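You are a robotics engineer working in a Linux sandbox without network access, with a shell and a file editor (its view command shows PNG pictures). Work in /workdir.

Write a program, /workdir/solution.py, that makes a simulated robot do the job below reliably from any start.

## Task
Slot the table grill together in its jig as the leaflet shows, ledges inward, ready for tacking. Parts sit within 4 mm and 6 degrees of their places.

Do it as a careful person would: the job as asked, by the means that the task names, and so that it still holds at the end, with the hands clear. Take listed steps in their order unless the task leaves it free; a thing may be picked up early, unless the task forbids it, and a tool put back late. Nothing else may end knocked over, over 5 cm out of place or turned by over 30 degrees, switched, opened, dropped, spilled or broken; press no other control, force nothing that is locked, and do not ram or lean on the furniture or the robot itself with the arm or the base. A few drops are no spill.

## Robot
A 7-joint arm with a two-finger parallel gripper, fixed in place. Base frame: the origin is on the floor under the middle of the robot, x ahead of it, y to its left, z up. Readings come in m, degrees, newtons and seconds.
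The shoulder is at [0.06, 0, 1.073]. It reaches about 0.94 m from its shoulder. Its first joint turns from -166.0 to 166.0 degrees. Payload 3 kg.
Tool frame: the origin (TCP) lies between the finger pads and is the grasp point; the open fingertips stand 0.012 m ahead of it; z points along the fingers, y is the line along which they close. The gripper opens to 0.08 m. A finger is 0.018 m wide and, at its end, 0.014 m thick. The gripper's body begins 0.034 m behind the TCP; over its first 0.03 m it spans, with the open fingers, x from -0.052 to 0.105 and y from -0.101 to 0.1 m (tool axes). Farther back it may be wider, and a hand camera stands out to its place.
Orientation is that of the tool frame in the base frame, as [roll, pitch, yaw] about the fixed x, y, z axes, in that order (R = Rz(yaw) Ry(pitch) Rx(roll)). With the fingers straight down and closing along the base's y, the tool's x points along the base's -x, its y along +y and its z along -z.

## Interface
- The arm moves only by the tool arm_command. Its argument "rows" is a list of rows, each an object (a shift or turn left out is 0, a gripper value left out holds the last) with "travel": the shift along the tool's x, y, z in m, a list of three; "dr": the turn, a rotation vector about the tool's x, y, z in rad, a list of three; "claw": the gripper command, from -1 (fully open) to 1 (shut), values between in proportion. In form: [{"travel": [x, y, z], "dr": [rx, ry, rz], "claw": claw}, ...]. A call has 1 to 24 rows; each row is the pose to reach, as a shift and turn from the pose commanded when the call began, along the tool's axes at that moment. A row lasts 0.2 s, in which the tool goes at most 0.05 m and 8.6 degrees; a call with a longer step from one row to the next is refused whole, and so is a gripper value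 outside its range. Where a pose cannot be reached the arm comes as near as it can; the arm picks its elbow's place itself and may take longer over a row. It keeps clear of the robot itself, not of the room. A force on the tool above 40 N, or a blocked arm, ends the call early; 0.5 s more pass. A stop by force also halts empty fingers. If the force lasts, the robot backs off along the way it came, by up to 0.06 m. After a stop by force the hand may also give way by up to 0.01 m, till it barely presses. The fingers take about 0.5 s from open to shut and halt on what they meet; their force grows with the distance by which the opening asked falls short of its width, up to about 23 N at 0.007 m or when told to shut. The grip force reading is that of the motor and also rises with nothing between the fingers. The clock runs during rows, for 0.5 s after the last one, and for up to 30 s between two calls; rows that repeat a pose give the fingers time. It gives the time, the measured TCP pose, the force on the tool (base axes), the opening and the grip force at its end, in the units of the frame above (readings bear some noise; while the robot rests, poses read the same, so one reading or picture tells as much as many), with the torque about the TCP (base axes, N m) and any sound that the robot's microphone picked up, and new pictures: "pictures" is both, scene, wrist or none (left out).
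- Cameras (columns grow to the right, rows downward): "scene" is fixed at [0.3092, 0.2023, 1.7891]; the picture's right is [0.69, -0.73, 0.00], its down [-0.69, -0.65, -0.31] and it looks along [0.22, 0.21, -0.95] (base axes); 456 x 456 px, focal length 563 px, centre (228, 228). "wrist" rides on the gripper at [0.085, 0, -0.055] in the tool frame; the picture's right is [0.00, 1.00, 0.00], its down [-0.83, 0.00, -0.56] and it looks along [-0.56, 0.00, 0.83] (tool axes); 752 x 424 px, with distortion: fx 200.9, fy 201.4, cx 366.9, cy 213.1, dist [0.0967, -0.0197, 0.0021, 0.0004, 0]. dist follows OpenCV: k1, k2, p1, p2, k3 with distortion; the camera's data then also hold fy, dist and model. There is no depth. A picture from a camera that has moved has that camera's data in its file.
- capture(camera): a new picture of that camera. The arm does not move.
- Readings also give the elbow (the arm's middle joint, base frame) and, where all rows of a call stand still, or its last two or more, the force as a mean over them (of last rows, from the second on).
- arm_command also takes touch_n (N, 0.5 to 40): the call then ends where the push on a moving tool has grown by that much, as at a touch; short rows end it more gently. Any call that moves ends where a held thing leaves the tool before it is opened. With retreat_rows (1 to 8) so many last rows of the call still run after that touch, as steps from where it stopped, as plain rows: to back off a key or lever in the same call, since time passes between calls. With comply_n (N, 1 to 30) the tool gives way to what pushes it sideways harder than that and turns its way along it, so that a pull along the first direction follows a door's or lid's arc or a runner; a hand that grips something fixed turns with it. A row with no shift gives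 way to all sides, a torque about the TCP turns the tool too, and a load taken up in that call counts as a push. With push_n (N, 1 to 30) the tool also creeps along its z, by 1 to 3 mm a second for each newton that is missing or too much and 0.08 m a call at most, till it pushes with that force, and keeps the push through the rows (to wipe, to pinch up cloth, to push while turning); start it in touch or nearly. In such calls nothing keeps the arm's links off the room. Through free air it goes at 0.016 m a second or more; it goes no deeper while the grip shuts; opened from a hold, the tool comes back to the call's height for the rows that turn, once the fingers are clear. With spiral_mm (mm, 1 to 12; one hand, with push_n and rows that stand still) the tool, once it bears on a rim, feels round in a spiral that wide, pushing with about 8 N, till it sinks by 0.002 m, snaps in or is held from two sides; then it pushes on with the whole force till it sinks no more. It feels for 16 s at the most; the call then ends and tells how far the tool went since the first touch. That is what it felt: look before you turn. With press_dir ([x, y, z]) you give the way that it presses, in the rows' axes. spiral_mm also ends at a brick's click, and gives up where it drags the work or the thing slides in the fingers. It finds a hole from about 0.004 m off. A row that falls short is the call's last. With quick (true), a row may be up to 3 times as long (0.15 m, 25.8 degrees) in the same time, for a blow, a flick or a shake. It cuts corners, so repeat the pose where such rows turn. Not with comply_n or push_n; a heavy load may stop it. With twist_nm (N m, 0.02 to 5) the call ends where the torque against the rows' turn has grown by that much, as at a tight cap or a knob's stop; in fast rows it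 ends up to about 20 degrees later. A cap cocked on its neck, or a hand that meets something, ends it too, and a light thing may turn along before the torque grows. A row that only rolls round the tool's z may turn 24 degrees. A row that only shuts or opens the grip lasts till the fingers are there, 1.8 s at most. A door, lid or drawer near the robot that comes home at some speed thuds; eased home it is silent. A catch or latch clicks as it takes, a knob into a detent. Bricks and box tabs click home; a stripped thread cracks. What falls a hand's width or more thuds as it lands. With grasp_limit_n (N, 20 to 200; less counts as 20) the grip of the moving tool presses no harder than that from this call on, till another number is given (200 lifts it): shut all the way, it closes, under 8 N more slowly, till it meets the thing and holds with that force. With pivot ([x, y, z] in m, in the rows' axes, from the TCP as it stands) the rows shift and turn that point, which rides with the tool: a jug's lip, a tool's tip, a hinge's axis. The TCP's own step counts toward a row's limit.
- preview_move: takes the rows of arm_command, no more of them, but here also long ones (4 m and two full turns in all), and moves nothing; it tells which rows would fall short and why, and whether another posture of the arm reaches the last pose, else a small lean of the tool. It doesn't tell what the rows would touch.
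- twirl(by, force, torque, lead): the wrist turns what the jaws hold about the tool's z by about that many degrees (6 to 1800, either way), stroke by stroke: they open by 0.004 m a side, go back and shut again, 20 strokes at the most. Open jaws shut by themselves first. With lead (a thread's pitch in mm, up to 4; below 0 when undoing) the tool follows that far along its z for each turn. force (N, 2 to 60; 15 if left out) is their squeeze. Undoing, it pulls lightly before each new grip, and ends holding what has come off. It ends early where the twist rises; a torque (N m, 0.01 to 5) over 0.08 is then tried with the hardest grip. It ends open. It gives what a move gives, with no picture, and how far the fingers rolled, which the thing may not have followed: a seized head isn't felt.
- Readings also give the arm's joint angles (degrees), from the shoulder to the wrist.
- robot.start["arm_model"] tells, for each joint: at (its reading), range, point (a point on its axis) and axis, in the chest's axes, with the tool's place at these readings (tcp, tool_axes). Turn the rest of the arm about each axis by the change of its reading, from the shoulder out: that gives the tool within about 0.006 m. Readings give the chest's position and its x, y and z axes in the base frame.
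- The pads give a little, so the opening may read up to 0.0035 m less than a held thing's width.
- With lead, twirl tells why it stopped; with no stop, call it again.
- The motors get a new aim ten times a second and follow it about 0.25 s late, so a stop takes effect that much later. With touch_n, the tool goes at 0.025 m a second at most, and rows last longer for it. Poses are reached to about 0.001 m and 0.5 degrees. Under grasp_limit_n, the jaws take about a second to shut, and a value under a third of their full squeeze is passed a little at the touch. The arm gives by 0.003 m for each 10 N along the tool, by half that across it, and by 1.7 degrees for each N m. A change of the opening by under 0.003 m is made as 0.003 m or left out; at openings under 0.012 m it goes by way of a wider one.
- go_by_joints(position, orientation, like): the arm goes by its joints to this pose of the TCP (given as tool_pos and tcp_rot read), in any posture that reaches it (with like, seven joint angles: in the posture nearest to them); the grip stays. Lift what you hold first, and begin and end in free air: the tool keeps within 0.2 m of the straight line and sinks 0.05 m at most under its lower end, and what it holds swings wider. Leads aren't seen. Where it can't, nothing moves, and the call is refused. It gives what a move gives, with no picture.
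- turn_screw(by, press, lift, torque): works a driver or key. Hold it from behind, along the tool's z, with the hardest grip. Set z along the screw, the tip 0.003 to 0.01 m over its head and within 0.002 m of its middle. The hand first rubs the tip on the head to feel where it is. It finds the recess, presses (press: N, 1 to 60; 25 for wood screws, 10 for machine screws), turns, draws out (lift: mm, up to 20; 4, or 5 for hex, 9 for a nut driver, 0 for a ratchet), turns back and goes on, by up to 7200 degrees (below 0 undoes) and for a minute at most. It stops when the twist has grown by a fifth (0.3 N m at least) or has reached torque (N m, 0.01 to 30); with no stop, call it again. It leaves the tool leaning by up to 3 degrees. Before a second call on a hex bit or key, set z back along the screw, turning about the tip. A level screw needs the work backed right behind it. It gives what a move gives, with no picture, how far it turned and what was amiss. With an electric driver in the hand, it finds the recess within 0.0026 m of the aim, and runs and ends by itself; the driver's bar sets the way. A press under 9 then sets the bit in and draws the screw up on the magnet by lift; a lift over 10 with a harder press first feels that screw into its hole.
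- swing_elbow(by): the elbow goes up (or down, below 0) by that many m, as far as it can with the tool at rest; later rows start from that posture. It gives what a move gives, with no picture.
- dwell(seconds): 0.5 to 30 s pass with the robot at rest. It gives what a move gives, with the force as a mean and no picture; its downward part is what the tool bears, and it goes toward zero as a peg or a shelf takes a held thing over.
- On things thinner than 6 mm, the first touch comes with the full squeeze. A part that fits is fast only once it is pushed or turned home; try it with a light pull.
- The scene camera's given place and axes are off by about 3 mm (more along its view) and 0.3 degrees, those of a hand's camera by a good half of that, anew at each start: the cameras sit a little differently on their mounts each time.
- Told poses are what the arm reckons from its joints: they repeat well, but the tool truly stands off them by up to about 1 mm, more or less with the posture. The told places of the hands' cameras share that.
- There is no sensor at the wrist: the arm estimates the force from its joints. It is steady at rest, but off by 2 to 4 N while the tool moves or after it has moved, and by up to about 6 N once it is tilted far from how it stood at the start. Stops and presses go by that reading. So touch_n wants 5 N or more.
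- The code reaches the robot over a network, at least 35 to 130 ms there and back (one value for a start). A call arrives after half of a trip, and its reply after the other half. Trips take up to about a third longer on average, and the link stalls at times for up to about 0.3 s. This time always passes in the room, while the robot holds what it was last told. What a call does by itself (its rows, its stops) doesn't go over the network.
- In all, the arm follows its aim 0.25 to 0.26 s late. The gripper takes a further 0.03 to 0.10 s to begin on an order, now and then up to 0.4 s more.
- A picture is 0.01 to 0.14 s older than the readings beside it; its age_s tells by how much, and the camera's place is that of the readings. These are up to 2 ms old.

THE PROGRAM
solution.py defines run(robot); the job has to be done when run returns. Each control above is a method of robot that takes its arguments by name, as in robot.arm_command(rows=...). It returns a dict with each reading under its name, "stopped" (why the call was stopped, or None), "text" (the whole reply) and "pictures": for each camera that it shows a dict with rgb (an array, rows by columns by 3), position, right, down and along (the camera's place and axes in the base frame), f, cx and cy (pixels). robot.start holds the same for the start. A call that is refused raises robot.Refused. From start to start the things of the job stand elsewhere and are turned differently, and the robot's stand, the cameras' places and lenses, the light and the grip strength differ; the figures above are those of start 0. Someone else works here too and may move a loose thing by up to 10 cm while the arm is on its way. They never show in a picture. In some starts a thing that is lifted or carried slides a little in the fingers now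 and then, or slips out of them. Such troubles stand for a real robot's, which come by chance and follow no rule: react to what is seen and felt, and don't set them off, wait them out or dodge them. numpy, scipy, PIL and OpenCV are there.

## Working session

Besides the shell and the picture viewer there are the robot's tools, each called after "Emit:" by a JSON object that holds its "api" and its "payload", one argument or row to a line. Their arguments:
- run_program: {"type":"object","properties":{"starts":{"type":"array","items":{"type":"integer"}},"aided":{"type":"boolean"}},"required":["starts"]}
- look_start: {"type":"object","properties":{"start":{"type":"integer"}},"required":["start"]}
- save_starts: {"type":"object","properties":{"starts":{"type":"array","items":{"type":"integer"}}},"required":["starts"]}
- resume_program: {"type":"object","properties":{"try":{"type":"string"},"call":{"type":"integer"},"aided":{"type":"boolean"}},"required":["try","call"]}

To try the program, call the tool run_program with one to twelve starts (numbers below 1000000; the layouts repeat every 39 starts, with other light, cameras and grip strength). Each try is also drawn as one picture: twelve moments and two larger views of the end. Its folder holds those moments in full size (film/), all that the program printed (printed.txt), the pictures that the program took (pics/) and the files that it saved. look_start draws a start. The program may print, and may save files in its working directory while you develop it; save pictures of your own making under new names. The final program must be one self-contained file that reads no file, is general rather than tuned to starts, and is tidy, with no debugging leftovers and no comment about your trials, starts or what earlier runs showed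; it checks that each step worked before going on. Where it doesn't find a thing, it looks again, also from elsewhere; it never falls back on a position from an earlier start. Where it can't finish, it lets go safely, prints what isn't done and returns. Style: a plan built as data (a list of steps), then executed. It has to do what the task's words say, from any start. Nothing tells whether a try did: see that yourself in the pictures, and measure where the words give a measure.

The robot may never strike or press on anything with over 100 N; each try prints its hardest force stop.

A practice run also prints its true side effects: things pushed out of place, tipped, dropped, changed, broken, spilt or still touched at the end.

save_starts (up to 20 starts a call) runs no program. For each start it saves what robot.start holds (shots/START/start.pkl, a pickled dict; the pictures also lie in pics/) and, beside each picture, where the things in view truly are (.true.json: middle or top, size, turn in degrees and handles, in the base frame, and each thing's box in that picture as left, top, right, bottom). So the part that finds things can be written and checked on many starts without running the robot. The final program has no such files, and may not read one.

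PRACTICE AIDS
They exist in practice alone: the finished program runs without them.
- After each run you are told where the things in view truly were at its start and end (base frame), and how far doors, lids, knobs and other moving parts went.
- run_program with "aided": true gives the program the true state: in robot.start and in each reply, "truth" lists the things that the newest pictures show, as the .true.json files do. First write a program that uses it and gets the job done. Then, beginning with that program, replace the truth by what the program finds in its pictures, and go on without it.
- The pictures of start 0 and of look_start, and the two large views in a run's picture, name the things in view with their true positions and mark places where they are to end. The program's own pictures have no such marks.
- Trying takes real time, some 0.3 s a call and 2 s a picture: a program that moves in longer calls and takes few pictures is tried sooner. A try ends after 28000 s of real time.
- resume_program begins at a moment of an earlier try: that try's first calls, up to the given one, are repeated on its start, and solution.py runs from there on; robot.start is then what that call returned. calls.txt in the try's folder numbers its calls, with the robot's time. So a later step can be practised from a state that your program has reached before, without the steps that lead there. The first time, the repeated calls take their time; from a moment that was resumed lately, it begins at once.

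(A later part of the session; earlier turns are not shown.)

```bash
cd /workdir; ls; wc -l src/*.py; cat src/60_job.py
```

```text
__pycache__
dev
pics
runs
shots
solution.py
src
src_v1
src_v2
src_v3
start0
v
   289 src/10_geometry.py
   234 src/20_views.py
   363 src/30_find.py
   215 src/35_volume.py
   195 src/40_arm.py
   298 src/50_grasps.py
   690 src/60_job.py
  2284 total
# ---------------------------------------------------------------- the job

CLEAR_HEIGHT, FREE_HEIGHT = 135, 340
JIG_VIEWS = [(0, 0, 200), (-90, 28, 170), (-90, 0, 150), (0, 0, 150), (90, 0, 150), (90, 28, 170), (180, 0, 150)]
BENCH_VIEWS = [(60, 60), (60, -130), (30, -290), (-30, -420), (-140, -330), (-150, -90), (-150, 160), (-10, 260)]
FRONT_VIEWS = [(-110, 60), (-110, -200)]
JIG_AREA = np.array([[(-92, -100, 0), (92, 100, 200)]])
BENCH_AREA = (-10, -90), (290, 460)


def dipped(T, shift, height, tilt=0):
    """The pose T moved to the left, with its left end so much higher and its right end higher still by tilt."""
    return pose(T[:3, 3] + (0, shift, height + tilt / 2), roll=-np.degrees(tilt / 160)) @ placed((0, 0, 0), T[:3, :3])


def tried_before(T, poses):
    """The cost of a tool pose that is much like some that came to nothing."""
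    return sum(6 * (norm(miss[:3]) < 25 and norm(miss[3:]) < 60) + 2 * (norm(miss) < 10)
               for miss in (offset(T, other) for other in poses))


def on_jig(part):
    return box_distance(part.cloud, JIG_AREA) < 0


class Job:
    def __init__(self, robot, places):
        self.arm, self.places = Arm(robot), places
        self.fixtures, self.loose, self.fitted = [Thing(JIG, np.eye(4))], [], {}
        self.views, self.bench = [], None
        self.clutter = self.first_clutter = np.zeros((0, 3))
        self.held = self.grasp = None
        self.lost, self.failed_grasps, self.pushes = [], [], []
        self.measured = self.surveyed = self.cleared = self.checked = self.wound = False

    # -------- what stands where

    @property
    def things(self):
        return [*self.fixtures, *self.fitted.values(), *self.loose]

    def room(self, *without):
        return Room([thing for thing in self.things if thing not in without], self.clutter)

    def parts(self, shape):
        return [part for part in self.loose if part.shape is shape]

    def racks(self, shape):
        return [thing for thing in self.fixtures if thing.shape is shape]

    def wanted(self, shape):
        return sum(place.shape is shape and place not in self.fitted for place in self.places)

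    def spot_jig(self):
        """Look for the jig with both cameras, turning the arm aside between looks."""
        arm = self.arm
        for bearing in (None, 70, -30, 20, -80, 120):
            if bearing is not None:
                arm.move(pose(SHOULDER * (1, 1, 0), bearing) @ hand((400, 0, BENCH_HEIGHT + 350)))
            for look in (arm.overview, arm.look):
                guess = guess_jig(look())
                if guess is not None:
                    return guess
        raise Trouble('the jig was not found')

    def measure_jig(self):
        """Set the bench frame on the jig and calibrate the hand camera by it."""
        arm = self.arm
        arm.frame = np.eye(4)
        arm.frame = self.spot_jig()
        arm.move(hand((-60, 0, 300)), gap=80)
        views = []
        for yaw, pitch, height in JIG_VIEWS:
            if arm.reaches(hand((0, 0, height), yaw, pitch)):
                arm.move(hand((0, 0, height), yaw, pitch))
                views.append(arm.look())
        steps = lattice(span(16, 2), span(16, 2), rz=span(6, 1.5))
        jig, mount = calibrate(views, search(views, Thing(JIG, np.eye(4)), steps)[0].pose)
        if jig.score < 0.35:
            raise Trouble('the jig could not be measured')
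        arm.frame, arm.mount = arm.frame @ jig.pose, mount
        for view in views:
            view.camera, view.tool = inv(jig.pose) @ view.camera, inv(jig.pose) @ view.tool
        self.views, self.measured = views, True

    def look_down(self, spots, height=190, yaw=0):
        """Pictures from over these spots, or from as near to them as the arm can come."""
        views, room = [], self.room()
        for spot in spots:
            outward = unit(np.subtract(spot, self.arm.shoulder[:2]))
            poses = (hand((*(spot - back * outward), height), yaw, pitch)
                     for back in (0, 30, -30, 60, -60, 90, 120) for pitch in (10, 0, -10))
            T = next((T for T in poses if self.can_look_from(T, room)), None)
            if T is not None:
                self.travel(T, 80)
                views.append(self.arm.look())
        return views

    def can_look_from(self, T, room):
        on_bench = self.bench is None or depth_in(self.bench, T[:2, 3]) > -10
        return on_bench and self.arm.reaches(T) and abs(self.arm.bend(T)) > 10 and room.for_hand(T) > 12

    def survey(self):
        """Look the whole bench over, most closely where a part was lost, and note what stands on it."""
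        self.check_grill()
        spots = BENCH_VIEWS + ([] if self.views else [(-40, 60), (-40, -80)])
        ring = [part.at[:2] + way for part in self.lost for way in ((-60, 0), (10, 75), (80, 0), (10, -75))]
        views = self.views + self.look_down(ring, 165) + self.look_down(spots) + self.look_down(FRONT_VIEWS, yaw=135)
        self.views = []
        self.take_stock(views)
        self.surveyed = True

    def take_stock(self, views):
        before, self.loose = self.loose, []
        self.bench = Map(views, *BENCH_AREA, self.things).bench()
        if not self.racks(PLATE_RACK):
            self.fixtures += Map(views, *BENCH_AREA).find(PLATE_RACK)[:1]
        for shapes in (PLATES, (ROD, HANDLE, CHARCOAL)):
            bench = Map(views, *BENCH_AREA, self.things)
            for shape in filter(self.wanted, shapes):
                self.loose += apart(bench.find(shape), self.things, self.bench)[:self.wanted(shape)]
        if not self.racks(ROD_RACK):
            self.fixtures += bench.find(ROD_RACK)[:1]
        for shape in KINDS:
            self.seek_strays(views, shape, [part for part in before if part.shape is shape])
        self.lost = [part for part in self.lost if len(self.parts(part.shape)) < self.wanted(part.shape)]
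        self.clutter = Map(views, *BENCH_AREA, self.things, ()).clutter(self.bench, ALL_LEVELS)
        if not len(self.first_clutter):
            self.first_clutter = self.clutter

    def seek_strays(self, views, shape, before):
        """Search in all poses for the parts of a shape that were lost, or that are no longer as they were."""
        def among(part, parts):
            return any(norm(part.at - other.at) < 8 for other in parts)

        hints = [part for part in self.lost + before if part.shape is shape and not among(part, self.parts(shape))]
        hints += [part for part in self.lost if part.shape is shape and part not in hints]
        found = [part for part in self.parts(shape) if hints and not among(part, before)]
        self.loose = [part for part in self.loose if part not in found]
        count = self.wanted(shape) - len(self.parts(shape))
        for area in [(part.at[:2], (200, 200)) for part in hints[:2]] + [BENCH_AREA]:
            if count > (len(found) if area is BENCH_AREA else 0):
                found += strays(views, shape, *area, self.things, self.first_clutter, self.bench)
                found = apart(found, self.things, self.bench)
        self.loose += found[:count]

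    def viewpoint(self, thing, aside, room, height, earlier):
        """A tool pose from which the camera sees the whole thing, so far aside of its axis and unlike earlier views."""
        outward = unit((thing.middle - self.arm.shoulder) * (1, 1, 0))
        along, now = heading(thing.pose[:3, 0]), lean_and_yaw(self.arm.aim)[1]
        across, points, options = pose(yaw=along)[:3, 1], thing.cloud[::40], []
        walls = [seen.mesh for seen in self.fitted.values() if seen.shape in PLATES and thing in self.loose]
        for yaw, back, pitch, rise in itertools.product((along, along + 180, 0, 180), (0, 40, 80, 120, -50, -100),
                                                        (0, -15, 20), (0, 45)):
            T = hand(thing.middle * (1, 1, 0) + aside * across - back * outward + (0, 0, height + rise), yaw, pitch)
            eye, seen = (T @ MOUNT)[:3, 3], apply(inv(T @ MOUNT), points)
            down = seen[:, 1] / seen[:, 2]
            turn = abs(lean_and_yaw(self.arm.frame @ T)[1] - now)
            alike = sum(max(0, 1.5 * abs(aside) - abs((eye - view.eye) @ across)) for view in earlier)
            cost = abs(back) / 40 + abs(pitch) / 15 + rise / 30 + turn / 200 + alike / 12
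            unseen = np.any([down < -0.95, down > 0.3, *(hidden(points, eye, wall) for wall in walls)], 0)
            end_on = (thing.shape is ROD) * (unit(eye - thing.middle) @ thing.pose[:3, 0]) ** 8
            options.append((cost + 6 * unseen.mean() + 8 * end_on, T))
        for _, T in sorted(options, key=lambda option: option[0]):
            if self.can_look_from(T, room):
                return T
        self.surveyed = False
        raise Trouble('there is no place to look from')

    def look_at(self, thing, asides, height):
        room, views = self.room(), []
        for aside in asides:
            self.travel(self.viewpoint(thing, aside, room, height, views), 80)
            views.append(self.arm.look())
        return views

    def locate(self, part):
        """Look at a loose part from close by and put its pose right."""
        for _ in range(3):
            views = self.look_at(part, (55, -55), max(CLEAR_HEIGHT + 10, part.cloud[:, 2].max() + 55))
            others = [thing for thing in self.things if thing is not part]
            near = Map(views, part.at[:2], (190, 190),
                       [thing for thing in others if thing not in self.loose or thing.shape in PLATES])
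            found = apart(near.find(part.shape), others, self.bench)
            if not (upright(part) and any(norm(new.at - part.at) < 8 for new in found)):
                found = apart([*found, settle_anyhow(views, part, others)], others, self.bench)
            if not any(new.score > SURE_SCORE or upright(new) and norm(new.at - part.at) < 8 for new in found):
                found += strays(views, part.shape, part.middle[:2], (160, 160), others, self.first_clutter, self.bench)
                found = apart(found, others, self.bench)
            if not found:
                break
            new = max(found, key=lambda thing: min(thing.score, SURE_SCORE) - norm(thing.middle - part.middle) / 500)
            new = right_way_up(views, new, others)
            moved, part.pose = norm(new.middle - part.middle), new.pose
            if moved < 30:
                fresh = Map(views, part.at[:2], (110, 110), self.things, ()).clutter(self.bench, LOW_LEVELS)
                kept = (abs(self.clutter[:, :2] - part.at[:2]) > 108).any(1) | (self.clutter[:, 2] > 25)
                self.clutter = np.vstack([self.clutter[kept], fresh])
                return
        self.surveyed = False
        raise Trouble(f'the {KINDS[part.shape].name} is not where it was')

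    def inspect(self, place, views):
        """Fit a part at its place; it counts as fitted only if it is seen to sit there."""
        self.fitted.pop(place, None)
        others = self.things
        if place.shape is ROD:
            seen = trace_rod(views, place.pose, [thing for thing in others if thing.shape in (ROD, HANDLE)], 0)
        else:
            steps = lattice(span(6, 1.5), span(4.5, 1.5), span(4, 2), rx=span(3, 1.5) if place.shape is END else (0,))
            seen = best_fit(views, [place] + search(views, place, steps, others), (3, 3, 3, 3, 2, 2), others)
        miss = offset(place.pose, seen.pose)
        if seen.score > (0.5 if place.shape is ROD else 0.2) and norm(miss[:3]) < 3.2 and norm(miss[3:]) < 5:
            self.fitted[place] = seen
        return seen

    # -------- moving about

    def raised(self, T, height):
        """The pose T at this height, moved away from the robot where the arm cannot fold so far."""
        T = shifted(T, z=height - T[2, 3])
        outward = unit((T[:3, 3] - self.arm.shoulder)[:2])
        while self.arm.stretch(T) < NEAREST:
            T = shifted(T, *4 * outward)
        return T

    def route(self, stops, room):
        """A path by way of these poses that passes over all things: low with a part in hand, else high."""
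        arm, boxes = self.arm, [*HAND_BOXES, FINGER_BOX]
        if self.held:
            boxes.append(np.array([self.held.cloud.min(0), self.held.cloud.max(0)]))
        poses = stops[:1] + [T for A, B in zip(stops, stops[1:]) for T in arm.path(A, B, 32)]
        margin = 38 if self.held and self.grasp.askew else 13
        needs = np.array([max(room.headroom(T, boxes, margin), T[2, 3], 0 if self.held else CLEAR_HEIGHT) for T in poses])
        needs = np.minimum(np.maximum.accumulate(needs), np.maximum.accumulate(needs[::-1])[::-1])
        apart = abs(np.arange(len(needs)) - np.arange(len(needs))[:, None])
        poses = [self.raised(T, z) for T, z in zip(poses, (needs - 30 * np.maximum(apart - 1, 0)).max(1))]
        corners = [stops[0], self.raised(stops[0], min(stops[0][2, 3] + 25, poses[0][2, 3])), *poses, stops[-1]]
        return [T for i, (A, B) in enumerate(zip(corners, corners[1:])) if norm(offset(A, B)) > 0.5
                for T in arm.path(A, B, 48 if 1 < i <= len(poses) else 30 if i else 13)] or stops[-1:]

    def travel(self, T, gap=None):
        """Go to T over the top of everything, and by way of the front where something tall is in the way."""
        arm, room = self.arm, self.room()
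        if not self.held and arm.tool[2, 3] < CLEAR_HEIGHT - 10:
            arm.move(self.raised(arm.commanded, CLEAR_HEIGHT))
        if not self.held:
            arm.raise_elbow()
        ends = [arm.commanded, T]
        turned = shifted(T, *0.6 * (ends[0] - T)[:3, 3])
        for radius in (None, 520, 400):
            front = [shifted(P, *unit((P[:3, 3] - arm.shoulder)[:2]) * radius + (arm.shoulder - P[:3, 3])[:2])
                     for P in ends if radius]
            path = self.route([ends[0], *(front or [turned][:bool(self.held and arm.reaches(turned))]), T], room)
            if all(room.for_hand(P) > min(6, room.for_hand(ends[0]), room.for_hand(T)) - 1 for P in path):
                break
        arm.go(path, gap)

    def unwind(self):
        """Lift the hand as far as it goes and bring the arm back to its usual posture, high over the bench."""
        arm, self.wound = self.arm, False
        arm.follow(arm.path(arm.commanded, self.raised(arm.commanded, FREE_HEIGHT), 25))
        arm.unwind(self.raised(hand((-60, 0, 0)), FREE_HEIGHT))

    def tool_for(self, T):
        """The tool pose that brings the held part to the pose T."""
        return T @ inv(self.held.pose)

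    def fit_cost(self, room, T, opening):
        """How tight it is for the hand to put a part down or pick it up at the tool pose T."""
        cost = room.tightness(T, opening)
< truncated lines 293-424 >
...the charcoal plate in past the rim one end after the other, for the grill may lean a little."""
        trim = self.line_up(dipped(T, -4, 65, 26))
        self.lower(dipped(T, -4, 48, 26), trim)
        self.feel_to(dipped(T, 2.5, 46, 26), trim, 2)
        self.lower(dipped(T, 2.5, 27, 26), trim)
        self.feel_to(dipped(T, 0, 24), trim)
        return trim

    def release(self):
        arm = self.arm
        arm.holding, self.held = 0, None
        arm.grip(max(14, self.grasp.width + 6))
        arm.move(shifted(arm.commanded, *35 * way_up(arm.commanded)), step=10)

    def put(self, target, entry, lead_in=None):
        """Put the held part at the target; tells whether it could be taken there as it is held."""
        for tries_left in (2, 1, 0):
            T = self.hover(target, entry)
            if T is None:
                return False
            try:
                self.lower(T, lead_in(T) if lead_in else self.line_up(shifted(T, z=entry + 5)), 2)
                break
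            except Trouble:
                if not (tries_left and self.arm.holding):
                    raise
        self.release()
        return True

    def notches(self, room):
        """The free places for a rod in its rack, the handiest first."""
        notches = [rack.pose @ pose((0, y, 20)) for rack in self.racks(ROD_RACK) for y in span(80, 40)]
        for T, x in itertools.product(sorted(notches, key=lambda T: abs(norm(T[:2, 3]) - 250)), (0, 13, -13)):
            if room.for_part(Thing(ROD, shifted(T, z=10) @ pose((x, 0, 0)))) > 4.5:
                yield Thing(ROD, T @ pose((x, 0, 0)))

    def best_slit(self, room):
        """The pose in a free slit of the rack that is easiest for the held plate, or None."""
        plates = [Thing(self.held.shape, T @ pose(yaw=turn))
                  for rack in self.racks(PLATE_RACK) for T in slits(rack) for turn in (0, 180)]
        options = [self.best_turn(room, plate, self.grasp, self.held.pose) for plate in plates
                   if room.for_part(Thing(plate.shape, shifted(plate.pose, z=30))) > 6]
        T, cost = min(options, key=lambda option: option[1], default=(None, np.inf))
        return T if cost < np.inf else None

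    def shelves(self, shape, rest, room):
        """Frames in which a plate lies safely on the top edges of two others."""
        stands = [thing for thing in self.things if thing.shape in PLATES and upright(thing)]
        for a, b in itertools.combinations(stands, 2):
            tops = np.vstack([a.cloud, b.cloud])
            tops = tops[tops[:, 2] > tops[:, 2].max() - 2.5]
            middle = pose(np.r_[(a.at + b.at)[:2] / 2, tops[:, 2].max() - SHELF_HEIGHT], heading(a.pose[:3, 0]))
            for yaw, x, y in itertools.product(range(0, 360, 90), (0, 12, -12), span(56, 4)) if a.shape is b.shape else ():
                F = middle @ pose(yaw=yaw) @ pose((x, y, 0))
                plate = Thing(shape, F @ rest.pose)
                under = tops[cKDTree(plate.cloud[:, :2]).query(tops[:, :2])[0] < 1.8]
                if (len(under) > 9 and depth_in(footprint(under), plate.middle[:2]) > 10
                        and room.for_part(Thing(shape, shifted(plate.pose, z=9))) > 6):
                    yield F

    def spots(self, shape, rest, room):
        """Frames in which a part may take this rest on the free bench, the roomy and handy ones first."""
        places = sorted(lattice(range(-220, 120, 20), range(-340, 320, 20))[:, :3], key=lambda at: norm(at + (160, 0, 0)))
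        for margin in (20, 8):
            spots = (Thing(shape, pose(at, yaw) @ rest.pose) for at in places
                     for yaw in range(0, 180 if shape is ROD else 360, 90))
            free = (spot.pose @ inv(rest.pose) for spot in spots
                    if depth_in(self.bench, spot.cloud[::9, :2]).min() > margin + 5 and room.for_part(spot) > margin
                    and not on_jig(spot))
            yield from itertools.islice(free, 60)

    def set_down(self, T, part, above, past):
        """Lower the held part from above T till it touches, and leave it to settle as this part."""
        self.travel(self.tool_for(shifted(T, z=above + KINDS[part.shape].slide)))
        self.feel_to(shifted(T, z=-past), self.arm.trim(self.arm.commanded))
        self.loose.append(part)
        self.release()

    def lay_aside(self):
        """Put the held part down where it is easy to take up again, as nearly the right way up as the grasp allows."""
        shape, room = self.held.shape, self.room()
        kind, opening = KINDS[shape], self.grasp.width + 6
        for rod in self.notches(room) if shape is ROD else ():
            if self.put(rod, 8):
                return self.loose.append(rod)
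        if shape in PLATES and (T := self.best_slit(room)) is not None:
            return self.set_down(T, Thing(shape, T), 35, 15)
        later = self.room(*filter(upright, self.parts(shape))) if shape in PLATES else self.later_room()
        for rest in kind.rests[shape in PLATES:]:
            T, best = kind.letting_go(rest, self.held.pose, opening), None
            least = 24 + REGRASP * (rest.regrasps - (shape in PLATES))
            frames, lift = (self.shelves, 12) if rest.pose[2, 3] > SHELF_HEIGHT else (self.spots, 5)
            for F in () if T is None else frames(shape, rest, room):
                cost = self.fit_cost(room, self.tool_for(shifted(F @ T, z=lift)), opening) / 2
                if cost < least:
                    cost += self.plan_grasp(Thing(shape, F @ rest.pose), later, limit=least - cost)[1]
                if cost < least - 0.5:
                    best, least = F, cost
            if best is not None:
                return self.set_down(best @ T, Thing(shape, best @ rest.pose), 12, 3)
        raise Trouble(f'there is no place to lay the {kind.name} aside')

    def later_room(self, *without):
        """The room as it will be when the grill stands in the jig."""
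        things = [thing for thing in self.things if thing.shape not in PLATES and thing not in without]
        return Room(things + [place for place in self.places if place.shape in (*PLATES, ROD)], self.clutter)

    def plan_push(self, part, room, limit):
        """The cheapest way to move a part to where it is easier to grasp: a tool pose, a shift, and whether to press."""
        best, along = None, heading(part.pose[:3, 0])
        easy = 14 + REGRASP * KINDS[part.shape].rests[-1].regrasps
        turns = [turn for turn in range(0, 360, 45) if part.shape is not ROD or 4 < abs((turn - along + 90) % 180 - 90) < 22]
        for turn in [along, along + 90, along + 180, along + 270, *turns]:
            way = pose(yaw=turn)[:3, 0]
            holds = sorted(pushes(part, way), key=lambda hold: hold[0])
            for length in (30, 50, 80, 110, 140, 180, 230):
                goal, stroke = Thing(part.shape, shifted(part.pose, *length * way)), min(length, 60) * way
                if not room.lets_slide(part, length * way, 7) or depth_in(self.bench, goal.cloud[:, :2]).min() < 5:
                    break
                effort = 3 + length / 50 + 12 * (not room.lets_slide(part, length * way, 3.5))
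                grasp, grasping = self.plan_grasp(goal, room, None, min(limit - effort, easy), 3)
                for cost, T, pressing in holds if grasp else ():
                    cost += effort + grasping + tried_before(T, self.pushes)
                    if cost < limit:
                        cost += max(self.fit_cost(room, shifted(T, *k * stroke), 0) for k in np.linspace(0, 1.1, 5)) / 2
                    if cost < limit:
                        best, limit = (T, stroke, pressing), cost
        return best

    def push(self, part, T, shift, pressing):
        """Move a part along with the shut fingers, from behind or by pressing on it."""
        arm = self.arm
        self.pushes.append(T)
        self.reach_in(T, 0, 22, 6 * pressing)
        start, slack = arm.tool, BACKLASH * unit(shift) * (not pressing)
        if pressing:
            arm.follow(arm.path(arm.commanded, shifted(arm.commanded, *shift), 6), push_n=8)
            arm.aim = arm.told
        else:
            arm.feel(shifted(arm.commanded, *shift + slack), 5, 10)
        part.pose = shifted(part.pose, *((arm.tool - start)[:3, 3] - slack) * (1, 1, 0))
        arm.move(shifted(arm.commanded, *(0, 0, 30) - slack), step=10)

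    def take(self, part, target=None):
        """Look at a part and grasp it, after pushing it out of a tight place if need be."""
        for pushes_left in range(5, -1, -1):
            self.locate(part)
            room = self.room(part)
            cost = self.plan_grasp(part, room)[1]
            racked = part.shape in PLATES and upright(part)
            plan = pushes_left and cost > 7 and not racked and part.middle[2] < 70 and self.plan_push(part, room, cost)
            if not plan:
                break
            self.push(part, *plan)
        grasp = self.plan_grasp(part, room, target)[0]
        if grasp is None:
            self.surveyed = False
            raise Trouble(f'there is no room to grasp the {KINDS[part.shape].name}')
        self.pick(part, grasp)
        shift = room.way_out(Thing(part.shape, self.arm.tool @ self.held.pose))
        if shift.any():
            self.arm.feel(shifted(self.arm.commanded, *shift[:2], 8), 5)

    # -------- the steps

    def in_the_way(self, part):
        """Whether a part lies on the jig, or could hardly be grasped once the grill stands there."""
        if on_jig(part) or part.shape in PLATES:
            return on_jig(part)
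        later = self.plan_grasp(part, self.later_room(part), limit=16)[1]
        return later >= 16 or later > 6 and self.plan_grasp(part, self.room(part), limit=later - 3)[0] is not None

    def clear_jig(self):
        for part in sorted(self.loose, key=lambda part: -part.at[2]):
            if self.in_the_way(part):
                self.take(part)
                self.lay_aside()
        self.cleared = True

    def fit(self, place):
        """Take a part, set it in its place and see that it sits there."""
        shape, kind = place.shape, KINDS[place.shape]
        if not self.parts(shape):
            self.surveyed = False
            raise Trouble(f'no {kind.name} was found')
        on_top = sorted(filter(on_jig, self.loose), key=lambda part: -part.cloud[:, 2].mean())
        first = on_top + [part for part in self.parts(shape) if shape is not ROD and not upright(part) and part.cloud[:, 2].min() < 50]
        part = first[0] if first else min(self.parts(shape), key=lambda part: norm(part.at[:2]) / 500
                                          + self.plan_grasp(part, self.room(part), place, 20)[1])
        if part.shape is shape and norm(part.at - place.at) < 5 and self.check(place, part):
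            return
        self.take(part, place if part.shape is shape else None)
        lead_in = {SIDE: self.mesh_side_plate, CHARCOAL: self.dip_charcoal_plate}.get(shape)
        if part.shape is shape and len(on_top) < 2 and not self.grasp.askew and self.put(place, kind.entry, lead_in):
            self.check(place)
        else:
            self.lay_aside()

    def check(self, place, part=None):
        """Look whether a part sits in its place; if not, it is noted as loose."""
        self.loose = [other for other in self.loose if other is not part]
        inward, views = -np.sign(place.at[:2] @ place.pose[:2, 1] + 1e-6), []
        for asides in ([0], [25, -25]) if place.shape is ROD else ([45 * inward], [15 * inward, -30 * inward]):
            self.fitted[place] = place
            views += self.look_at(place, asides, 170)
            seen = self.inspect(place, views)
            if place in self.fitted:
                return True
        self.loose.append(part or seen)
        return False

    def check_grill(self):
        """See that the parts that merely rest on the grill have kept their places."""
        places = [place for place in self.fitted if place.shape in (ROD, HANDLE)]
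        views = self.look_at(Thing(CHARCOAL, pose((0, 0, 109))), (30, -30), 175) if places else []
        for place in places:
            self.inspect(place, views)
            if place not in self.fitted:
                self.check(place)
        self.checked = True

    def note(self, trouble):
        """After a slip, a bump or something unforeseen, nothing is known for sure."""
        if self.held and not self.arm.holding:
            self.lost.append(Thing(self.held.shape, self.arm.tool @ self.held.pose))
            self.held = None
        if type(trouble) not in (Trouble, Wound):
            self.surveyed = False
        self.wound = self.measured and isinstance(trouble, Wound)

    def withdraw(self):
        """Set down what is still in the hand, and lift the hand clear."""
        arm = self.arm
        if self.held:
            arm.feel(shifted(arm.commanded, z=-(arm.tool @ self.held.pose)[2, 3]), 5)
            self.release()
        if self.measured:
            arm.move(self.raised(arm.commanded, max(arm.commanded[2, 3], 200)))


PLACES = [
    ('the right end plate', Thing(END, pose((0, -80, 8)))),
    ('the left end plate', Thing(END, pose((0, 80, 8), 180))),
    ('the far side plate', Thing(SIDE, pose((60, 0, 48), 90))),
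    ('the near side plate', Thing(SIDE, pose((-60, 0, 48), 90))),
    ('the charcoal plate', Thing(CHARCOAL, pose((0, 0, 53), 90))),
    *((f'rod {i + 1}', Thing(ROD, pose((0, y, 109)))) for i, y in enumerate(span(56, 28))),
    ('the right handle', Thing(HANDLE, pose((0, -80, 89), -90))),
    ('the left handle', Thing(HANDLE, pose((0, 80, 89), 90))),
]


@dataclass(eq=False)
class Step:
    """Something to do whenever its goal does not hold, so many times at the most."""
    name: str
    action: Callable
    goal: Callable
    tries: int


def fitting(name, place):
    return Step(f'fit {name}', lambda job: job.fit(place), lambda job: place in job.fitted, 14)


PLAN = [
    Step('find the jig', Job.measure_jig, lambda job: job.measured, 4),
    Step('unwind the arm', Job.unwind, lambda job: not job.wound, 12),
    Step('empty the hand', Job.lay_aside, lambda job: not job.held, 8),
    Step('look the bench over', Job.survey, lambda job: job.surveyed, 24),
    Step('clear the jig', Job.clear_jig, lambda job: job.cleared, 9),
    *(fitting(name, place) for name, place in PLACES),
    Step('check the grill', Job.check_grill, lambda job: job.checked, 6),
]


def run(robot):
    job, tried = Job(robot, [place for _, place in PLACES]), Counter()
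    while (left := [step for step in PLAN if not step.goal(job)]) and tried[left[0]] < left[0].tries:
        tried[left[0]] += 1
        try:
            left[0].action(job)
        except Exception as trouble:
            print(f'{left[0].name}: {trouble}')
            job.note(trouble)
    with suppress(Trouble):
        job.withdraw()
    print('Not done: ' + ', '.join(step.name for step in left) if left else 'The grill is slotted together.')
```

```bash
cd /workdir; sed -n 288,428p src/60_job.py
```

```text
        """The best grasp of a part and its cost; one that cannot take it straight to the target costs more."""
        kind, best, least = KINDS[part.shape], None, limit
        for cost, grasp in itertools.islice(kind.ranked(part.pose), 0, None, stride):
            if cost >= least:
                break
            T = part.pose @ grasp.pose
            cost += REGRASP * kind.regrasps(grasp)
            if cost < least:
                cost += self.fit_cost(room, T, grasp.opening) + tried_before(T, self.failed_grasps)
            if target and cost < least:
                cost += min(self.best_turn(room, target, grasp, grasp.grip)[1] / 4, REGRASP if part.shape in PLATES else 8)
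            if cost < least:
                best, least = grasp, cost
        return best, least

    def reach_in(self, T, gap, height, deeper=0):
        """Feel the way down to T from so high above it, and deeper till the fingers just touch."""
        arm, above = self.arm, shifted(T, *height * way_up(T))
        self.travel(above, gap)
        trim = arm.trim(above)
        stages = [(3, 5), (-deeper, 1)] if deeper else [(0, 5)]
        if any(arm.feel(shifted(T, *trim + (0, 0, z)), step, 6) for z, step in stages) and arm.tool[2, 3] > T[2, 3] + 2.5:
            raise Trouble('the fingers met something on their way down')
        pressed = (arm.tool - arm.commanded)[2, 3] + trim[2]
        if deeper and pressed > 0.4:
            arm.move(shifted(arm.commanded, z=pressed + 0.5))

    def pick(self, part, grasp):
        """Close the fingers on a part; one that they take askew is swung up about its far edge."""
        arm, kind = self.arm, KINDS[part.shape]
        self.failed_grasps.append(part.pose @ grasp.pose)
        self.reach_in(part.pose @ grasp.pose, grasp.opening, kind.slide + 22, 2.5 * grasp.shallow)
        held = Thing(part.shape, grasp.closed(inv(arm.tool) @ part.pose))
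        if grasp.askew:
            far = 2 * part.shape.middle - grasp.site[:3, 3]
            swing = apply(part.pose, far) - apply(arm.tool @ held.pose, far)
            path = [arm.commanded] * 2 + arm.path(arm.commanded, shifted(arm.commanded, *swing[:2], max(swing[2], 0) + 4), 4)
            gaps = grasp.opening - 12 - 7 * np.maximum(np.arange(len(path)) - 2, 0)
            arm.follow(path, gaps * (gaps > 12))
        arm.grip(0)
        if not max(grasp.width / 2, grasp.width - 4) < arm.gap < grasp.width + 2.2:
            arm.grip(min(max(grasp.opening, arm.gap + 6), 80))
            raise Trouble(f'the fingers missed the {kind.name}')
        self.failed_grasps.pop()
        self.loose.remove(part)
        arm.holding, self.held, self.grasp, self.checked = grasp.width, held, grasp, False

    def read_grip(self):
        """See how the held part sits between the pads, for it may have slid."""
        view, shape = self.arm.look(), self.held.shape
        seen, pads = Thing(shape, view.tool @ self.held.pose), inv(self.held.pose)[:3, 3]
        slides = np.arange(-KINDS[shape].slide, 2, 0.5)
        if shape is ROD:
            slid = offset(seen.pose, centre_rod([view], seen.pose, (), 45))[0]
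            seen.pose = seen.pose @ pose((slid if abs(slid) > 4 else slid / 2, 0, 0))
        elif shape in PLATES:
            step = search_edge_on(view, seen, lattice(span(8, 0.5), z=slides, ry=span(12, 0.5)), pads)
            if abs(step).max() > 2.2:
                seen.pose = seen.pose @ pose(pads) @ nudge(step) @ pose(-pads)
        else:
            guesses = search([view], seen, lattice(span(6, 1), z=slides[::2], ry=span(18, 1.5)), keep=3, pivot=pads)
            seen = best_fit([view], [seen, *guesses], (2, 0.4, 2, 0.5, 2, 0.5))
        self.held = Thing(shape, inv(view.tool) @ seen.pose, seen.score)

    def hover(self, target, entry):
        """Bring the held part over a target and read the grip; gives the pose to lower it to, or None."""
        room = self.room()
        T, cost = self.best_turn(room, target, self.grasp, self.held.pose)
        if cost < np.inf:
            self.travel(self.tool_for(shifted(T, z=entry + 5 + KINDS[target.shape].slide)))
            before = self.held
            self.read_grip()
            unsure = target.shape is ROD and norm(self.held.at - before.at) > 9
            if not unsure and self.fit_cost(room, self.tool_for(T), self.grasp.width + 4) < np.inf:
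                return T
        return None

    def feel_to(self, T, trim, step=3):
        """Move the held part to T as far as it goes; gives the height by which it stays above."""
        self.arm.feel(shifted(self.tool_for(T), *trim), step)
        return (self.arm.tool @ self.held.pose)[2, 3] - T[2, 3]

    def line_up(self, T):
        self.arm.move(self.tool_for(T), step=12)
        return self.arm.trim(self.tool_for(T), self.held.at)

    def lower(self, T, trim, past=0):
        """Lower the held part to T, trying a little to each side where it catches."""
        for dx, dy in ((0, 0), (0, 1), (0, -1), (1, 0), (-1, 0), (1, 1), (-1, -1), (1, -1), (-1, 1)):
            aside = trim + 1.4 * T[:3, :2] @ (dx, dy) * (1, 1, 0)
            if dx or dy:
                self.arm.move(shifted(self.arm.commanded, z=3))
                self.arm.move(shifted(self.tool_for(T), *aside[:2], (self.arm.commanded - self.tool_for(T))[2, 3]))
            if self.feel_to(shifted(T, z=-past), aside) - past < (4.5 if self.held.shape is ROD else 2):
                return
        raise Trouble(f'the {KINDS[self.held.shape].name} would not go down')

    def mesh_side_plate(self, T):
        """Start a side plate's slots on the end plates, which may lean: one first, then drawn over to the other."""
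        left, right = (apply(seen.pose, (0, 0, 70))[1] - place.at[1] for place, seen in
                       sorted(self.fitted.items(), key=lambda item: -item[0].at[1]) if place.shape is END)
        drop = 9 if abs(left - right) > 2 else 0
        if not drop:
            left = right = (left + right) / 2
        trim = self.line_up(dipped(T, left, 70, drop))
        self.lower(dipped(T, left, 24, drop), trim)
        if drop:
            across = right + 0.6 * np.sign(left - right)
            self.feel_to(dipped(T, across, 24, drop), trim, 2)
            self.lower(dipped(T, across, 24), trim)
        self.feel_to(dipped(T, 0, 22), trim, 2)
        self.fitted.update({place: place for place in self.fitted if place.shape is END})
        return trim

    def dip_charcoal_plate(self, T):
        """Bring the charcoal plate in past the rim one end after the other, for the grill may lean a little."""
        trim = self.line_up(dipped(T, -4, 65, 26))
        self.lower(dipped(T, -4, 48, 26), trim)
        self.feel_to(dipped(T, 2.5, 46, 26), trim, 2)
        self.lower(dipped(T, 2.5, 27, 26), trim)
        self.feel_to(dipped(T, 0, 24), trim)
        return trim

    def release(self):
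        arm = self.arm
        arm.holding, self.held = 0, None
        arm.grip(max(14, self.grasp.width + 6))
        arm.move(shifted(arm.commanded, *35 * way_up(arm.commanded)), step=10)

    def put(self, target, entry, lead_in=None):
        """Put the held part at the target; tells whether it could be taken there as it is held."""
        for tries_left in (2, 1, 0):
            T = self.hover(target, entry)
            if T is None:
                return False
            try:
                self.lower(T, lead_in(T) if lead_in else self.line_up(shifted(T, z=entry + 5)), 2)
                break
            except Trouble:
                if not (tries_left and self.arm.holding):
                    raise
```

```bash
cd /workdir; cat src/50_grasps.py
```

```text
# ---------------------------------------------------------------- grasps and the room for them

FINGERTIP = 12.3
LOW_THINGS, TALL_THINGS = 29, 170
MOST_LEAN = 56
AWKWARD, REGRASP = 6, 20
BACKLASH = 5
FINGER_BOX = np.array([(-11, -67, -34), (11, 67, FINGERTIP)])
HAND_BOXES = np.array([
    [(-21, -102, -75), (21, 102, -34)], [(-28, -102, -125), (28, 102, -75)],
    [(-55, -18, -82), (0, 18, -44)], [(72, -14, -84), (109, 14, -49)], [(0, -6, -102), (85, 6, -70)],
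    [(-46, -92, -165), (46, 46, -110)], [(-60, -60, -300), (60, 60, -165)]], float)


def finger_boxes(opening):
    half = opening / 2
    return np.array([[(-9, -half - 14.5, -8), (9, half + 14.5, FINGERTIP)],
                     [(-10, -half - 20, -15), (10, half + 20, -8)],
                     [(-11, -half - 27, -34), (11, half + 27, -15)]])


def box_distance(points, boxes):
    return min(np.maximum(low - points, points - high).max(1).min(initial=99) for low, high in boxes)


def lowest(T, boxes):
    return (np.minimum(boxes[:, 0] * T[2, :3], boxes[:, 1] * T[2, :3]).sum(1) + T[2, 3]).min()


def most_torque(opening):
    """The torque that the pads hold about their closing line; more on the edges of a plate than on its faces."""
    return 190 if opening > 60 else 130


def way_up(T):
    """The steepest direction in which the fingers can leave what is between them."""
    return unit((0, 0, 1) - T[2, 1] * T[:3, 1])


@dataclass(eq=False)
class Grasp:
    """A tool pose in a part's frame. The pads close on a width along the site's y, at first askew to it."""
    pose: np.ndarray
    site: np.ndarray
    width: float
    opening: float
    cost: float
    shallow: bool = False
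    askew: float = 0

    def closed(self, relative):
        """The part's pose in the tool frame once the pads have closed flat on it."""
        site = relative @ self.site
        x, y = unit(site[:3, 0] * (1, 0, 1)), np.array([0, np.sign(site[1, 1]), 0])
        axes = np.c_[x, y, np.cross(x, y)]
        return placed(-axes @ (inv(site)[:3, 3] * (1, 0, 1)), axes) @ inv(self.site)

    @cached_property
    def grip(self):
        return self.closed(inv(self.pose))


def grasps(site, width, openings, shifts=(0,), pitches=(0,), rolls=(0,), depths=(None,), extra=0):
    """Grasps down along a site's z; a depth is how far the lowest finger corner goes past the site."""
    for opening, shift, pitch, roll, depth, yaw in itertools.product(openings, shifts, pitches, rolls, depths, (0, 180)):
        cost = (shift / 30) ** 2 + (pitch / 12) ** 2 + (roll / 4) ** 2 + (openings[0] - opening) / 6 + yaw / 1800
        back, past = 0, FINGERTIP
        if depth is not None:
            past = depth - 9 * abs(np.sin(np.radians(pitch))) - (opening / 2 + 14.5) * abs(np.sin(np.radians(roll)))
            back = FINGERTIP - past / np.cos(np.radians(pitch))
            bite = FINGERTIP - back + 9 * abs(np.tan(np.radians(pitch))) - width / 2 * abs(np.sin(np.radians(roll)))
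            cost += (depths[0] - depth) / 6 + max(0, 3.5 - bite) * 2 if bite > 1.2 else np.inf
        if cost < np.inf:
            yield Grasp(site @ hand((shift, 0, 0), yaw, pitch, roll) @ pose((0, 0, -back)), site, width, opening,
                        cost + extra, past < 5)


def pinches(site, most=50, aside=0):
    """Grasps of a sheet's edge, out of which the site's z points; askew, they turn the sheet as they close."""
    for bite, pitch, askew, yaw in itertools.product((20, 13, 8), span(30, 15), (*span(50, 10), 35, -35, 45, -45), (0, 180)):
        turn = np.radians(abs(askew))
        opening = max(16, bite * np.tan(turn) + 4 / np.cos(turn) + 4)
        edge = (0, np.sign(askew) * (4 - opening / 2) * min(abs(askew) / 30, 1), FINGERTIP - bite)
        slipping = (askew / 40) ** 4 * (2 + (20 - bite) ** 2 / 15 + abs(aside) / 20)
        if abs(askew) <= most:
            yield Grasp(site @ hand((0, 0, 0), yaw, pitch, askew) @ inv(pose(edge)), site, 3, opening,
                        AWKWARD + (20 - bite) / 4 + (pitch / 20) ** 2 + slipping, askew=abs(askew))


def plate_grasps(site, edges, across):
    """The usual grasp, pinches at edges (x, z, turn), and grasps from edge to edge (x, low z, high z)."""
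    yield from grasps(site, 3, (16, 12))
    for (x, z, turn), side in itertools.product(edges, (1, -1)):
        yield from pinches(pose((side * x, 0, z), pitch=side * turn), 30 if turn else 50, x) if x or side > 0 else ()
    for (x, low, high), roll in itertools.product(across, (90, -90)):
        site, width = pose((x, 0, (low + high) / 2), roll=roll) @ pose((0, 0, 1.5)), high - low
        yield from grasps(site, width, (80, width + 8), (0,), span(30, 10), (0,), (7.5, 4.4, 2), AWKWARD + abs(x) / 14)
        for lean in (5, -5, 10, -10):
            yield from grasps(site, width, (80,), (0,), span(20, 10), (lean,), 1.6 * abs(lean) + np.array([6, 4, 2]),
                              AWKWARD + abs(x) / 14 - lean ** 2 / 25)


def charcoal_grasps():
    yield from grasps(pose((0, 0, 30)), 4, (22, 14), span(12, 12), span(30, 10), span(20, 4))
    for turn, half in ((0, 56.3), (90, 76.3), (180, 56.3), (270, 76.3)):
        yield from pinches(pose((0, 0, 1.5), turn, roll=90) @ pose((0, 0, half)))


def rod_grasps():
    """Anywhere along it, and with the fingers barely open for one that lies among its fellows on the grill."""
    yield from grasps(np.eye(4), 9.2, (22, 16), (*span(72, 12), 66, -66), span(40, 10), span(6, 3), (11, 7, 4.4, 2.8))
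    yield from grasps(np.eye(4), 9.2, (13.4,), span(36, 12), span(20, 10), (0,), (11, 7), 3)


def handle_grasps():
    """By the bars from either side, by the roller's ends, and across the roller."""
    for roll in (0, 180):
        yield from grasps(pose((19.5, 0, 12), roll=roll) @ pose((0, 0, 2.5)), 25, (40, 32), (0,), span(20, 10), span(8, 4))
    for turn in range(0, 360, 10):
        yield from grasps(pose((44, 0, 11), pitch=turn), 70, (80,), depths=(12, 8, 4), extra=AWKWARD)
    for y, closing, turn in itertools.product((-24, 0, 24), (0, 90), range(0, 360, 15)):
        site = pose((44, y, 11), pitch=closing) @ pose(yaw=90, pitch=turn)
        yield from grasps(site, 22, (32,), depths=(12, 8), extra=AWKWARD + 2)


@dataclass(eq=False)
class Rest:
    """A way to lie: the pose, the regrasps still needed from it, and from how far off a part topples into it."""
    pose: np.ndarray
    regrasps: int
    slack: float


@dataclass(eq=False)
class Kind:
    """What the hand needs to know of a part: entry is the height over its place at which it meets its guides."""
    name: str
    shape: Shape
    weight: float
    entry: float
    slide: float
    turns: tuple
    rests: list
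    grasps: list

    def __post_init__(self):
        self.grasps = list(self.grasps)
        self.costs = np.array([grasp.cost for grasp in self.grasps])
        self.poses = np.array([grasp.pose for grasp in self.grasps])

    def ranked(self, T):
        """The grasps of a part at the pose T with their costs, the best first, as far as they come from above."""
        lean = np.degrees(np.arccos(np.clip(-self.poses[:, :3, 2] @ T[2, :3], -1, 1)))
        torque = self.weight * np.cross(self.shape.middle - self.poses[:, :3, 3], T[2, :3])
        torque = abs(np.sum(torque * self.poses[:, :3, 1], 1))
        costs = self.costs + (np.maximum(lean - 25, 0) / 12) ** 2 + np.maximum(torque - 70, 0) / 15
        return ((costs[i], self.grasps[i]) for i in np.argsort(costs)
                if lean[i] < MOST_LEAN and torque[i] < most_torque(self.grasps[i].opening))

    def letting_go(self, rest, grip, opening):
        """The pose from which a part so held settles into this rest, with the hand clear of the bench; or None."""
        lean, resting = np.degrees(lean_and_yaw(rest.pose @ inv(grip))[0]), apply(rest.pose, self.shape.cloud)
        for less in np.arange(0, rest.slack + 1, 5):
            P = nudge(np.r_[0, 0, 0, -less * unit(lean)]) @ rest.pose
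            points = apply(P, self.shape.cloud)
            foot = points[:, 2] < points[:, 2].min() + 1
            P = shifted(P, *(resting - points)[foot, :2].mean(0), resting[:, 2].min() - points[:, 2].min())
            T = P @ inv(grip)
            fall = max(0, 0.5 - lowest(T, finger_boxes(opening)), 4 - lowest(T, HAND_BOXES))
            torque = self.weight * np.cross(apply(grip, self.shape.middle), T[2, :3])[1]
            if norm(lean) - less < MOST_LEAN - 4 and fall < 6 and abs(torque) < most_torque(opening):
                return shifted(P, z=fall)
        return None

    @cache
    def regrasps(self, grasp):
        """How many more grasps it takes after this one; infinite where the hand runs into the part itself."""
        points = apply(grasp.grip, self.shape.cloud)
        beside = points[abs(points[:, 1]) > grasp.width / 2 + 1]
        if (box_distance(beside, finger_boxes(grasp.opening)) < 0.5
                or box_distance(np.vstack([points, apply(inv(grasp.pose), self.shape.cloud)]), HAND_BOXES) < 1.5):
            return np.inf
        return next((rest.regrasps for rest in self.rests
                     if self.letting_go(rest, grasp.grip, grasp.width + 5) is not None), np.inf)


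SHELF_HEIGHT = 70


def plate_rests(middle):
    """Upright in the rack, level on the top edges of two others, or flat on the bench."""
    level = [pose((0, -middle, 1.5), yaw, roll=roll) for yaw, roll in ((0, -90), (180, 90))]
    return [Rest(pose((0, 0, RACK_FLOOR)), 0, 0), *(Rest(shifted(T, z=SHELF_HEIGHT), 1, 0) for T in level),
            *(Rest(T, 2, 65) for T in level)]


KINDS = {kind.shape: kind for kind in (
    Kind('end plate', END, 2.5, 14, 32, (0,), plate_rests(56), plate_grasps(
        pose((0, 0, 84)), [(0, 95, 0), (36, 105, 0), (78, 55, 90), (0, 28, 180), (58, 0, 180)], [(0, 28, 95)])),
    Kind('side plate', SIDE, 2.5, 65, 32, (0, 180), plate_rests(31), plate_grasps(
        pose((0, 0, 44)), [(14, 65, 0), (42, 65, 0), (100, 33, 90), (0, 0, 180), (40, 0, 180)],
        [(x, 0, 65) for x in range(-70, 71, 28)])),
    Kind('charcoal plate', CHARCOAL, 2.5, 60, 10, (0, 180), [Rest(np.eye(4), 0, 60)], charcoal_grasps()),
    Kind('rod', ROD, 0.9, 10, 8, (0, 180), [Rest(pose((0, 0, 5)), 0, 20)], rod_grasps()),
    Kind('handle', HANDLE, 0.8, 24, 10, (0,),
         [Rest(np.eye(4), 0, 30), Rest(pose((0, 0, 6), pitch=-90), 1, 15), Rest(pose((0, 0, 24), roll=180), 2, 30)],
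         handle_grasps()))}


def pushes(part, way):
    """Poses of the shut fingers to move a part this way from: (cost, pose, whether they press on its top)."""
    cloud, left = part.cloud, np.cross((0, 0, 1), way)
    ahead, aside = (cloud - part.middle) @ way, (cloud - part.middle) @ left
    rolls = part.shape is ROD and abs(part.pose[:3, 0] @ way) < 0.9
    rear = cloud[np.argmin(np.where(abs(aside) < 7, ahead + abs(aside), np.inf))]
    if part.shape is ROD and not rolls:
        rear = apply(part.pose, (-76 * np.sign(part.pose[:3, 0] @ way), 0, 0))
    tops = [max(np.flatnonzero(norm((cloud - cloud[i])[:, :2], axis=1) < 17), key=lambda k: cloud[k, 2])
            for i in thinned(cloud * (1, 1, 0), 30)]
    for turn, pitch in itertools.product(range(0, 360, 90), span(30, 10)):
        T = hand((0, 0, 0), heading(way) + turn, pitch) @ pose((0, 0, -FINGERTIP))
        tip = apply(T, lattice((-9, 9), (-14.5, 14.5), (FINGERTIP - 8, FINGERTIP))[:, :3])
        if part.shape in (ROD, HANDLE):
            lane = cloud[abs((cloud - rear) @ left) < (tip @ left).max() + 2]
            at = rear + (((lane - rear) @ way).min() - (tip @ way).max() - BACKLASH) * way
            yield abs(pitch) / 10, shifted(T, *at[:2], max(cloud[:, 2].min(), 0) + 1.5 - tip[:, 2].min()), False
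        for k in tops if not (rolls or part.shape is ROD and pitch) else ():
            cost = 1 + abs(pitch) / 10 + abs(aside[k]) / 15 + max(0, -ahead[k]) / 40
            yield cost, shifted(T, *cloud[k] - (0, 0, tip[:, 2].min())), True


def sparse(points):
    points = points[points[:, 2] > 10]
    return points[np.unique(np.round(points / 5), axis=0, return_index=True)[1]]


class Room:
    """The free space among things and clutter; the hand comes from above, so for it all things reach down to the bench."""

    def __init__(self, things, clutter):
        solid = np.vstack([thing.cloud for thing in things])
        self.points, solid = np.vstack([clutter, solid]), sparse(solid)
        self.high = sparse(np.vstack([clutter, *(solid - (0, 0, drop) for drop in range(0, 120, 20))]))
        self.tree = cKDTree(self.points)

    def for_fingers(self, T, opening):
        """The clearance of the fingers, in which that under their tips counts fivefold."""
        boxes = finger_boxes(opening)
        near = apply(inv(T), self.points[self.tree.query_ball_point(T[:3, 3], opening / 2 + 48)])
        return min(box_distance(near * (1, 1, 5), boxes * (1, 1, 5)), 5 * lowest(T, boxes))

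    def for_hand(self, T):
        near = (self.high - T[:3, 3]) @ T[:3, :3]
        near = near[(near[:, 2] < -10) & (abs(near[:, 0] - 25) < 110) & (abs(near[:, 1]) < 125)]
        return min(box_distance(near, HAND_BOXES), lowest(T, HAND_BOXES), 22)

    def for_points(self, points, most=40):
        return self.tree.query(points, distance_upper_bound=most)[0].min()

    def for_part(self, thing):
        return self.for_points(thing.cloud[::3])

    def lets_slide(self, thing, shift, sill):
        """Whether a thing can slide by this shift without running into anything higher than a sill."""
        cloud, heights = thing.cloud, self.points[:, 2]
        level = self.points[(heights > cloud[:, 2].min() + sill) & (heights < cloud[:, 2].max() + 9), :2]
        swept = level[depth_in(footprint(np.vstack([cloud, cloud + shift])), level) > 2]
        return (depth_in(footprint(cloud), swept) > -1).all()

    def way_out(self, thing):
        """The shortest level shift that brings a thing out from under whatever hangs over it."""
        cloud = thing.cloud
        over = cKDTree(self.points[self.points[:, 2] > max(cloud[:, 2].max() + 5, 45), :2])
        for length in range(0, 100, 8):
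            shifts = [length * pose(yaw=turn)[:3, 0] for turn in range(0, 360, 30 if length else 360)]
            gaps = [over.query((cloud[::3] + shift)[:, :2], distance_upper_bound=30)[0].min() for shift in shifts]
            for k in np.argsort(gaps)[::-1]:
                if gaps[k] > (6 if length else 3) and self.lets_slide(thing, shifts[k], 7):
                    return shifts[k]
        return np.zeros(3)

    def headroom(self, T, boxes, margin):
        """The height at which the tool lifts these boxes over all things here but the very tall."""
        upright = pose(T[:3, 3], heading(T[:3, 1]))
        corners = apply(inv(upright) @ T, [list(itertools.product(*box.T)) for box in boxes])
        low, high = corners.min(1), corners.max(1)
        points = self.high[(self.high[:, 2] > LOW_THINGS) & (self.high[:, 2] < TALL_THINGS)]
        flat = apply(inv(upright), points)[:, None, :2]
        under = ((flat > low[:, :2] - margin) & (flat < high[:, :2] + margin)).all(2)
        return (np.max(under * points[:, 2:], 0, initial=LOW_THINGS) - low[:, 2]).max() + margin

    def tightness(self, T, opening):
        """A cost that grows as the hand's clearances shrink; infinite where it does not fit."""
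        fingers = self.for_fingers(T, opening)
        body = self.for_hand(T) if fingers > 0.8 else 0
        return max(0, 5 - fingers) + max(0, 12 - body) / 2 if body > 1.5 else np.inf
```

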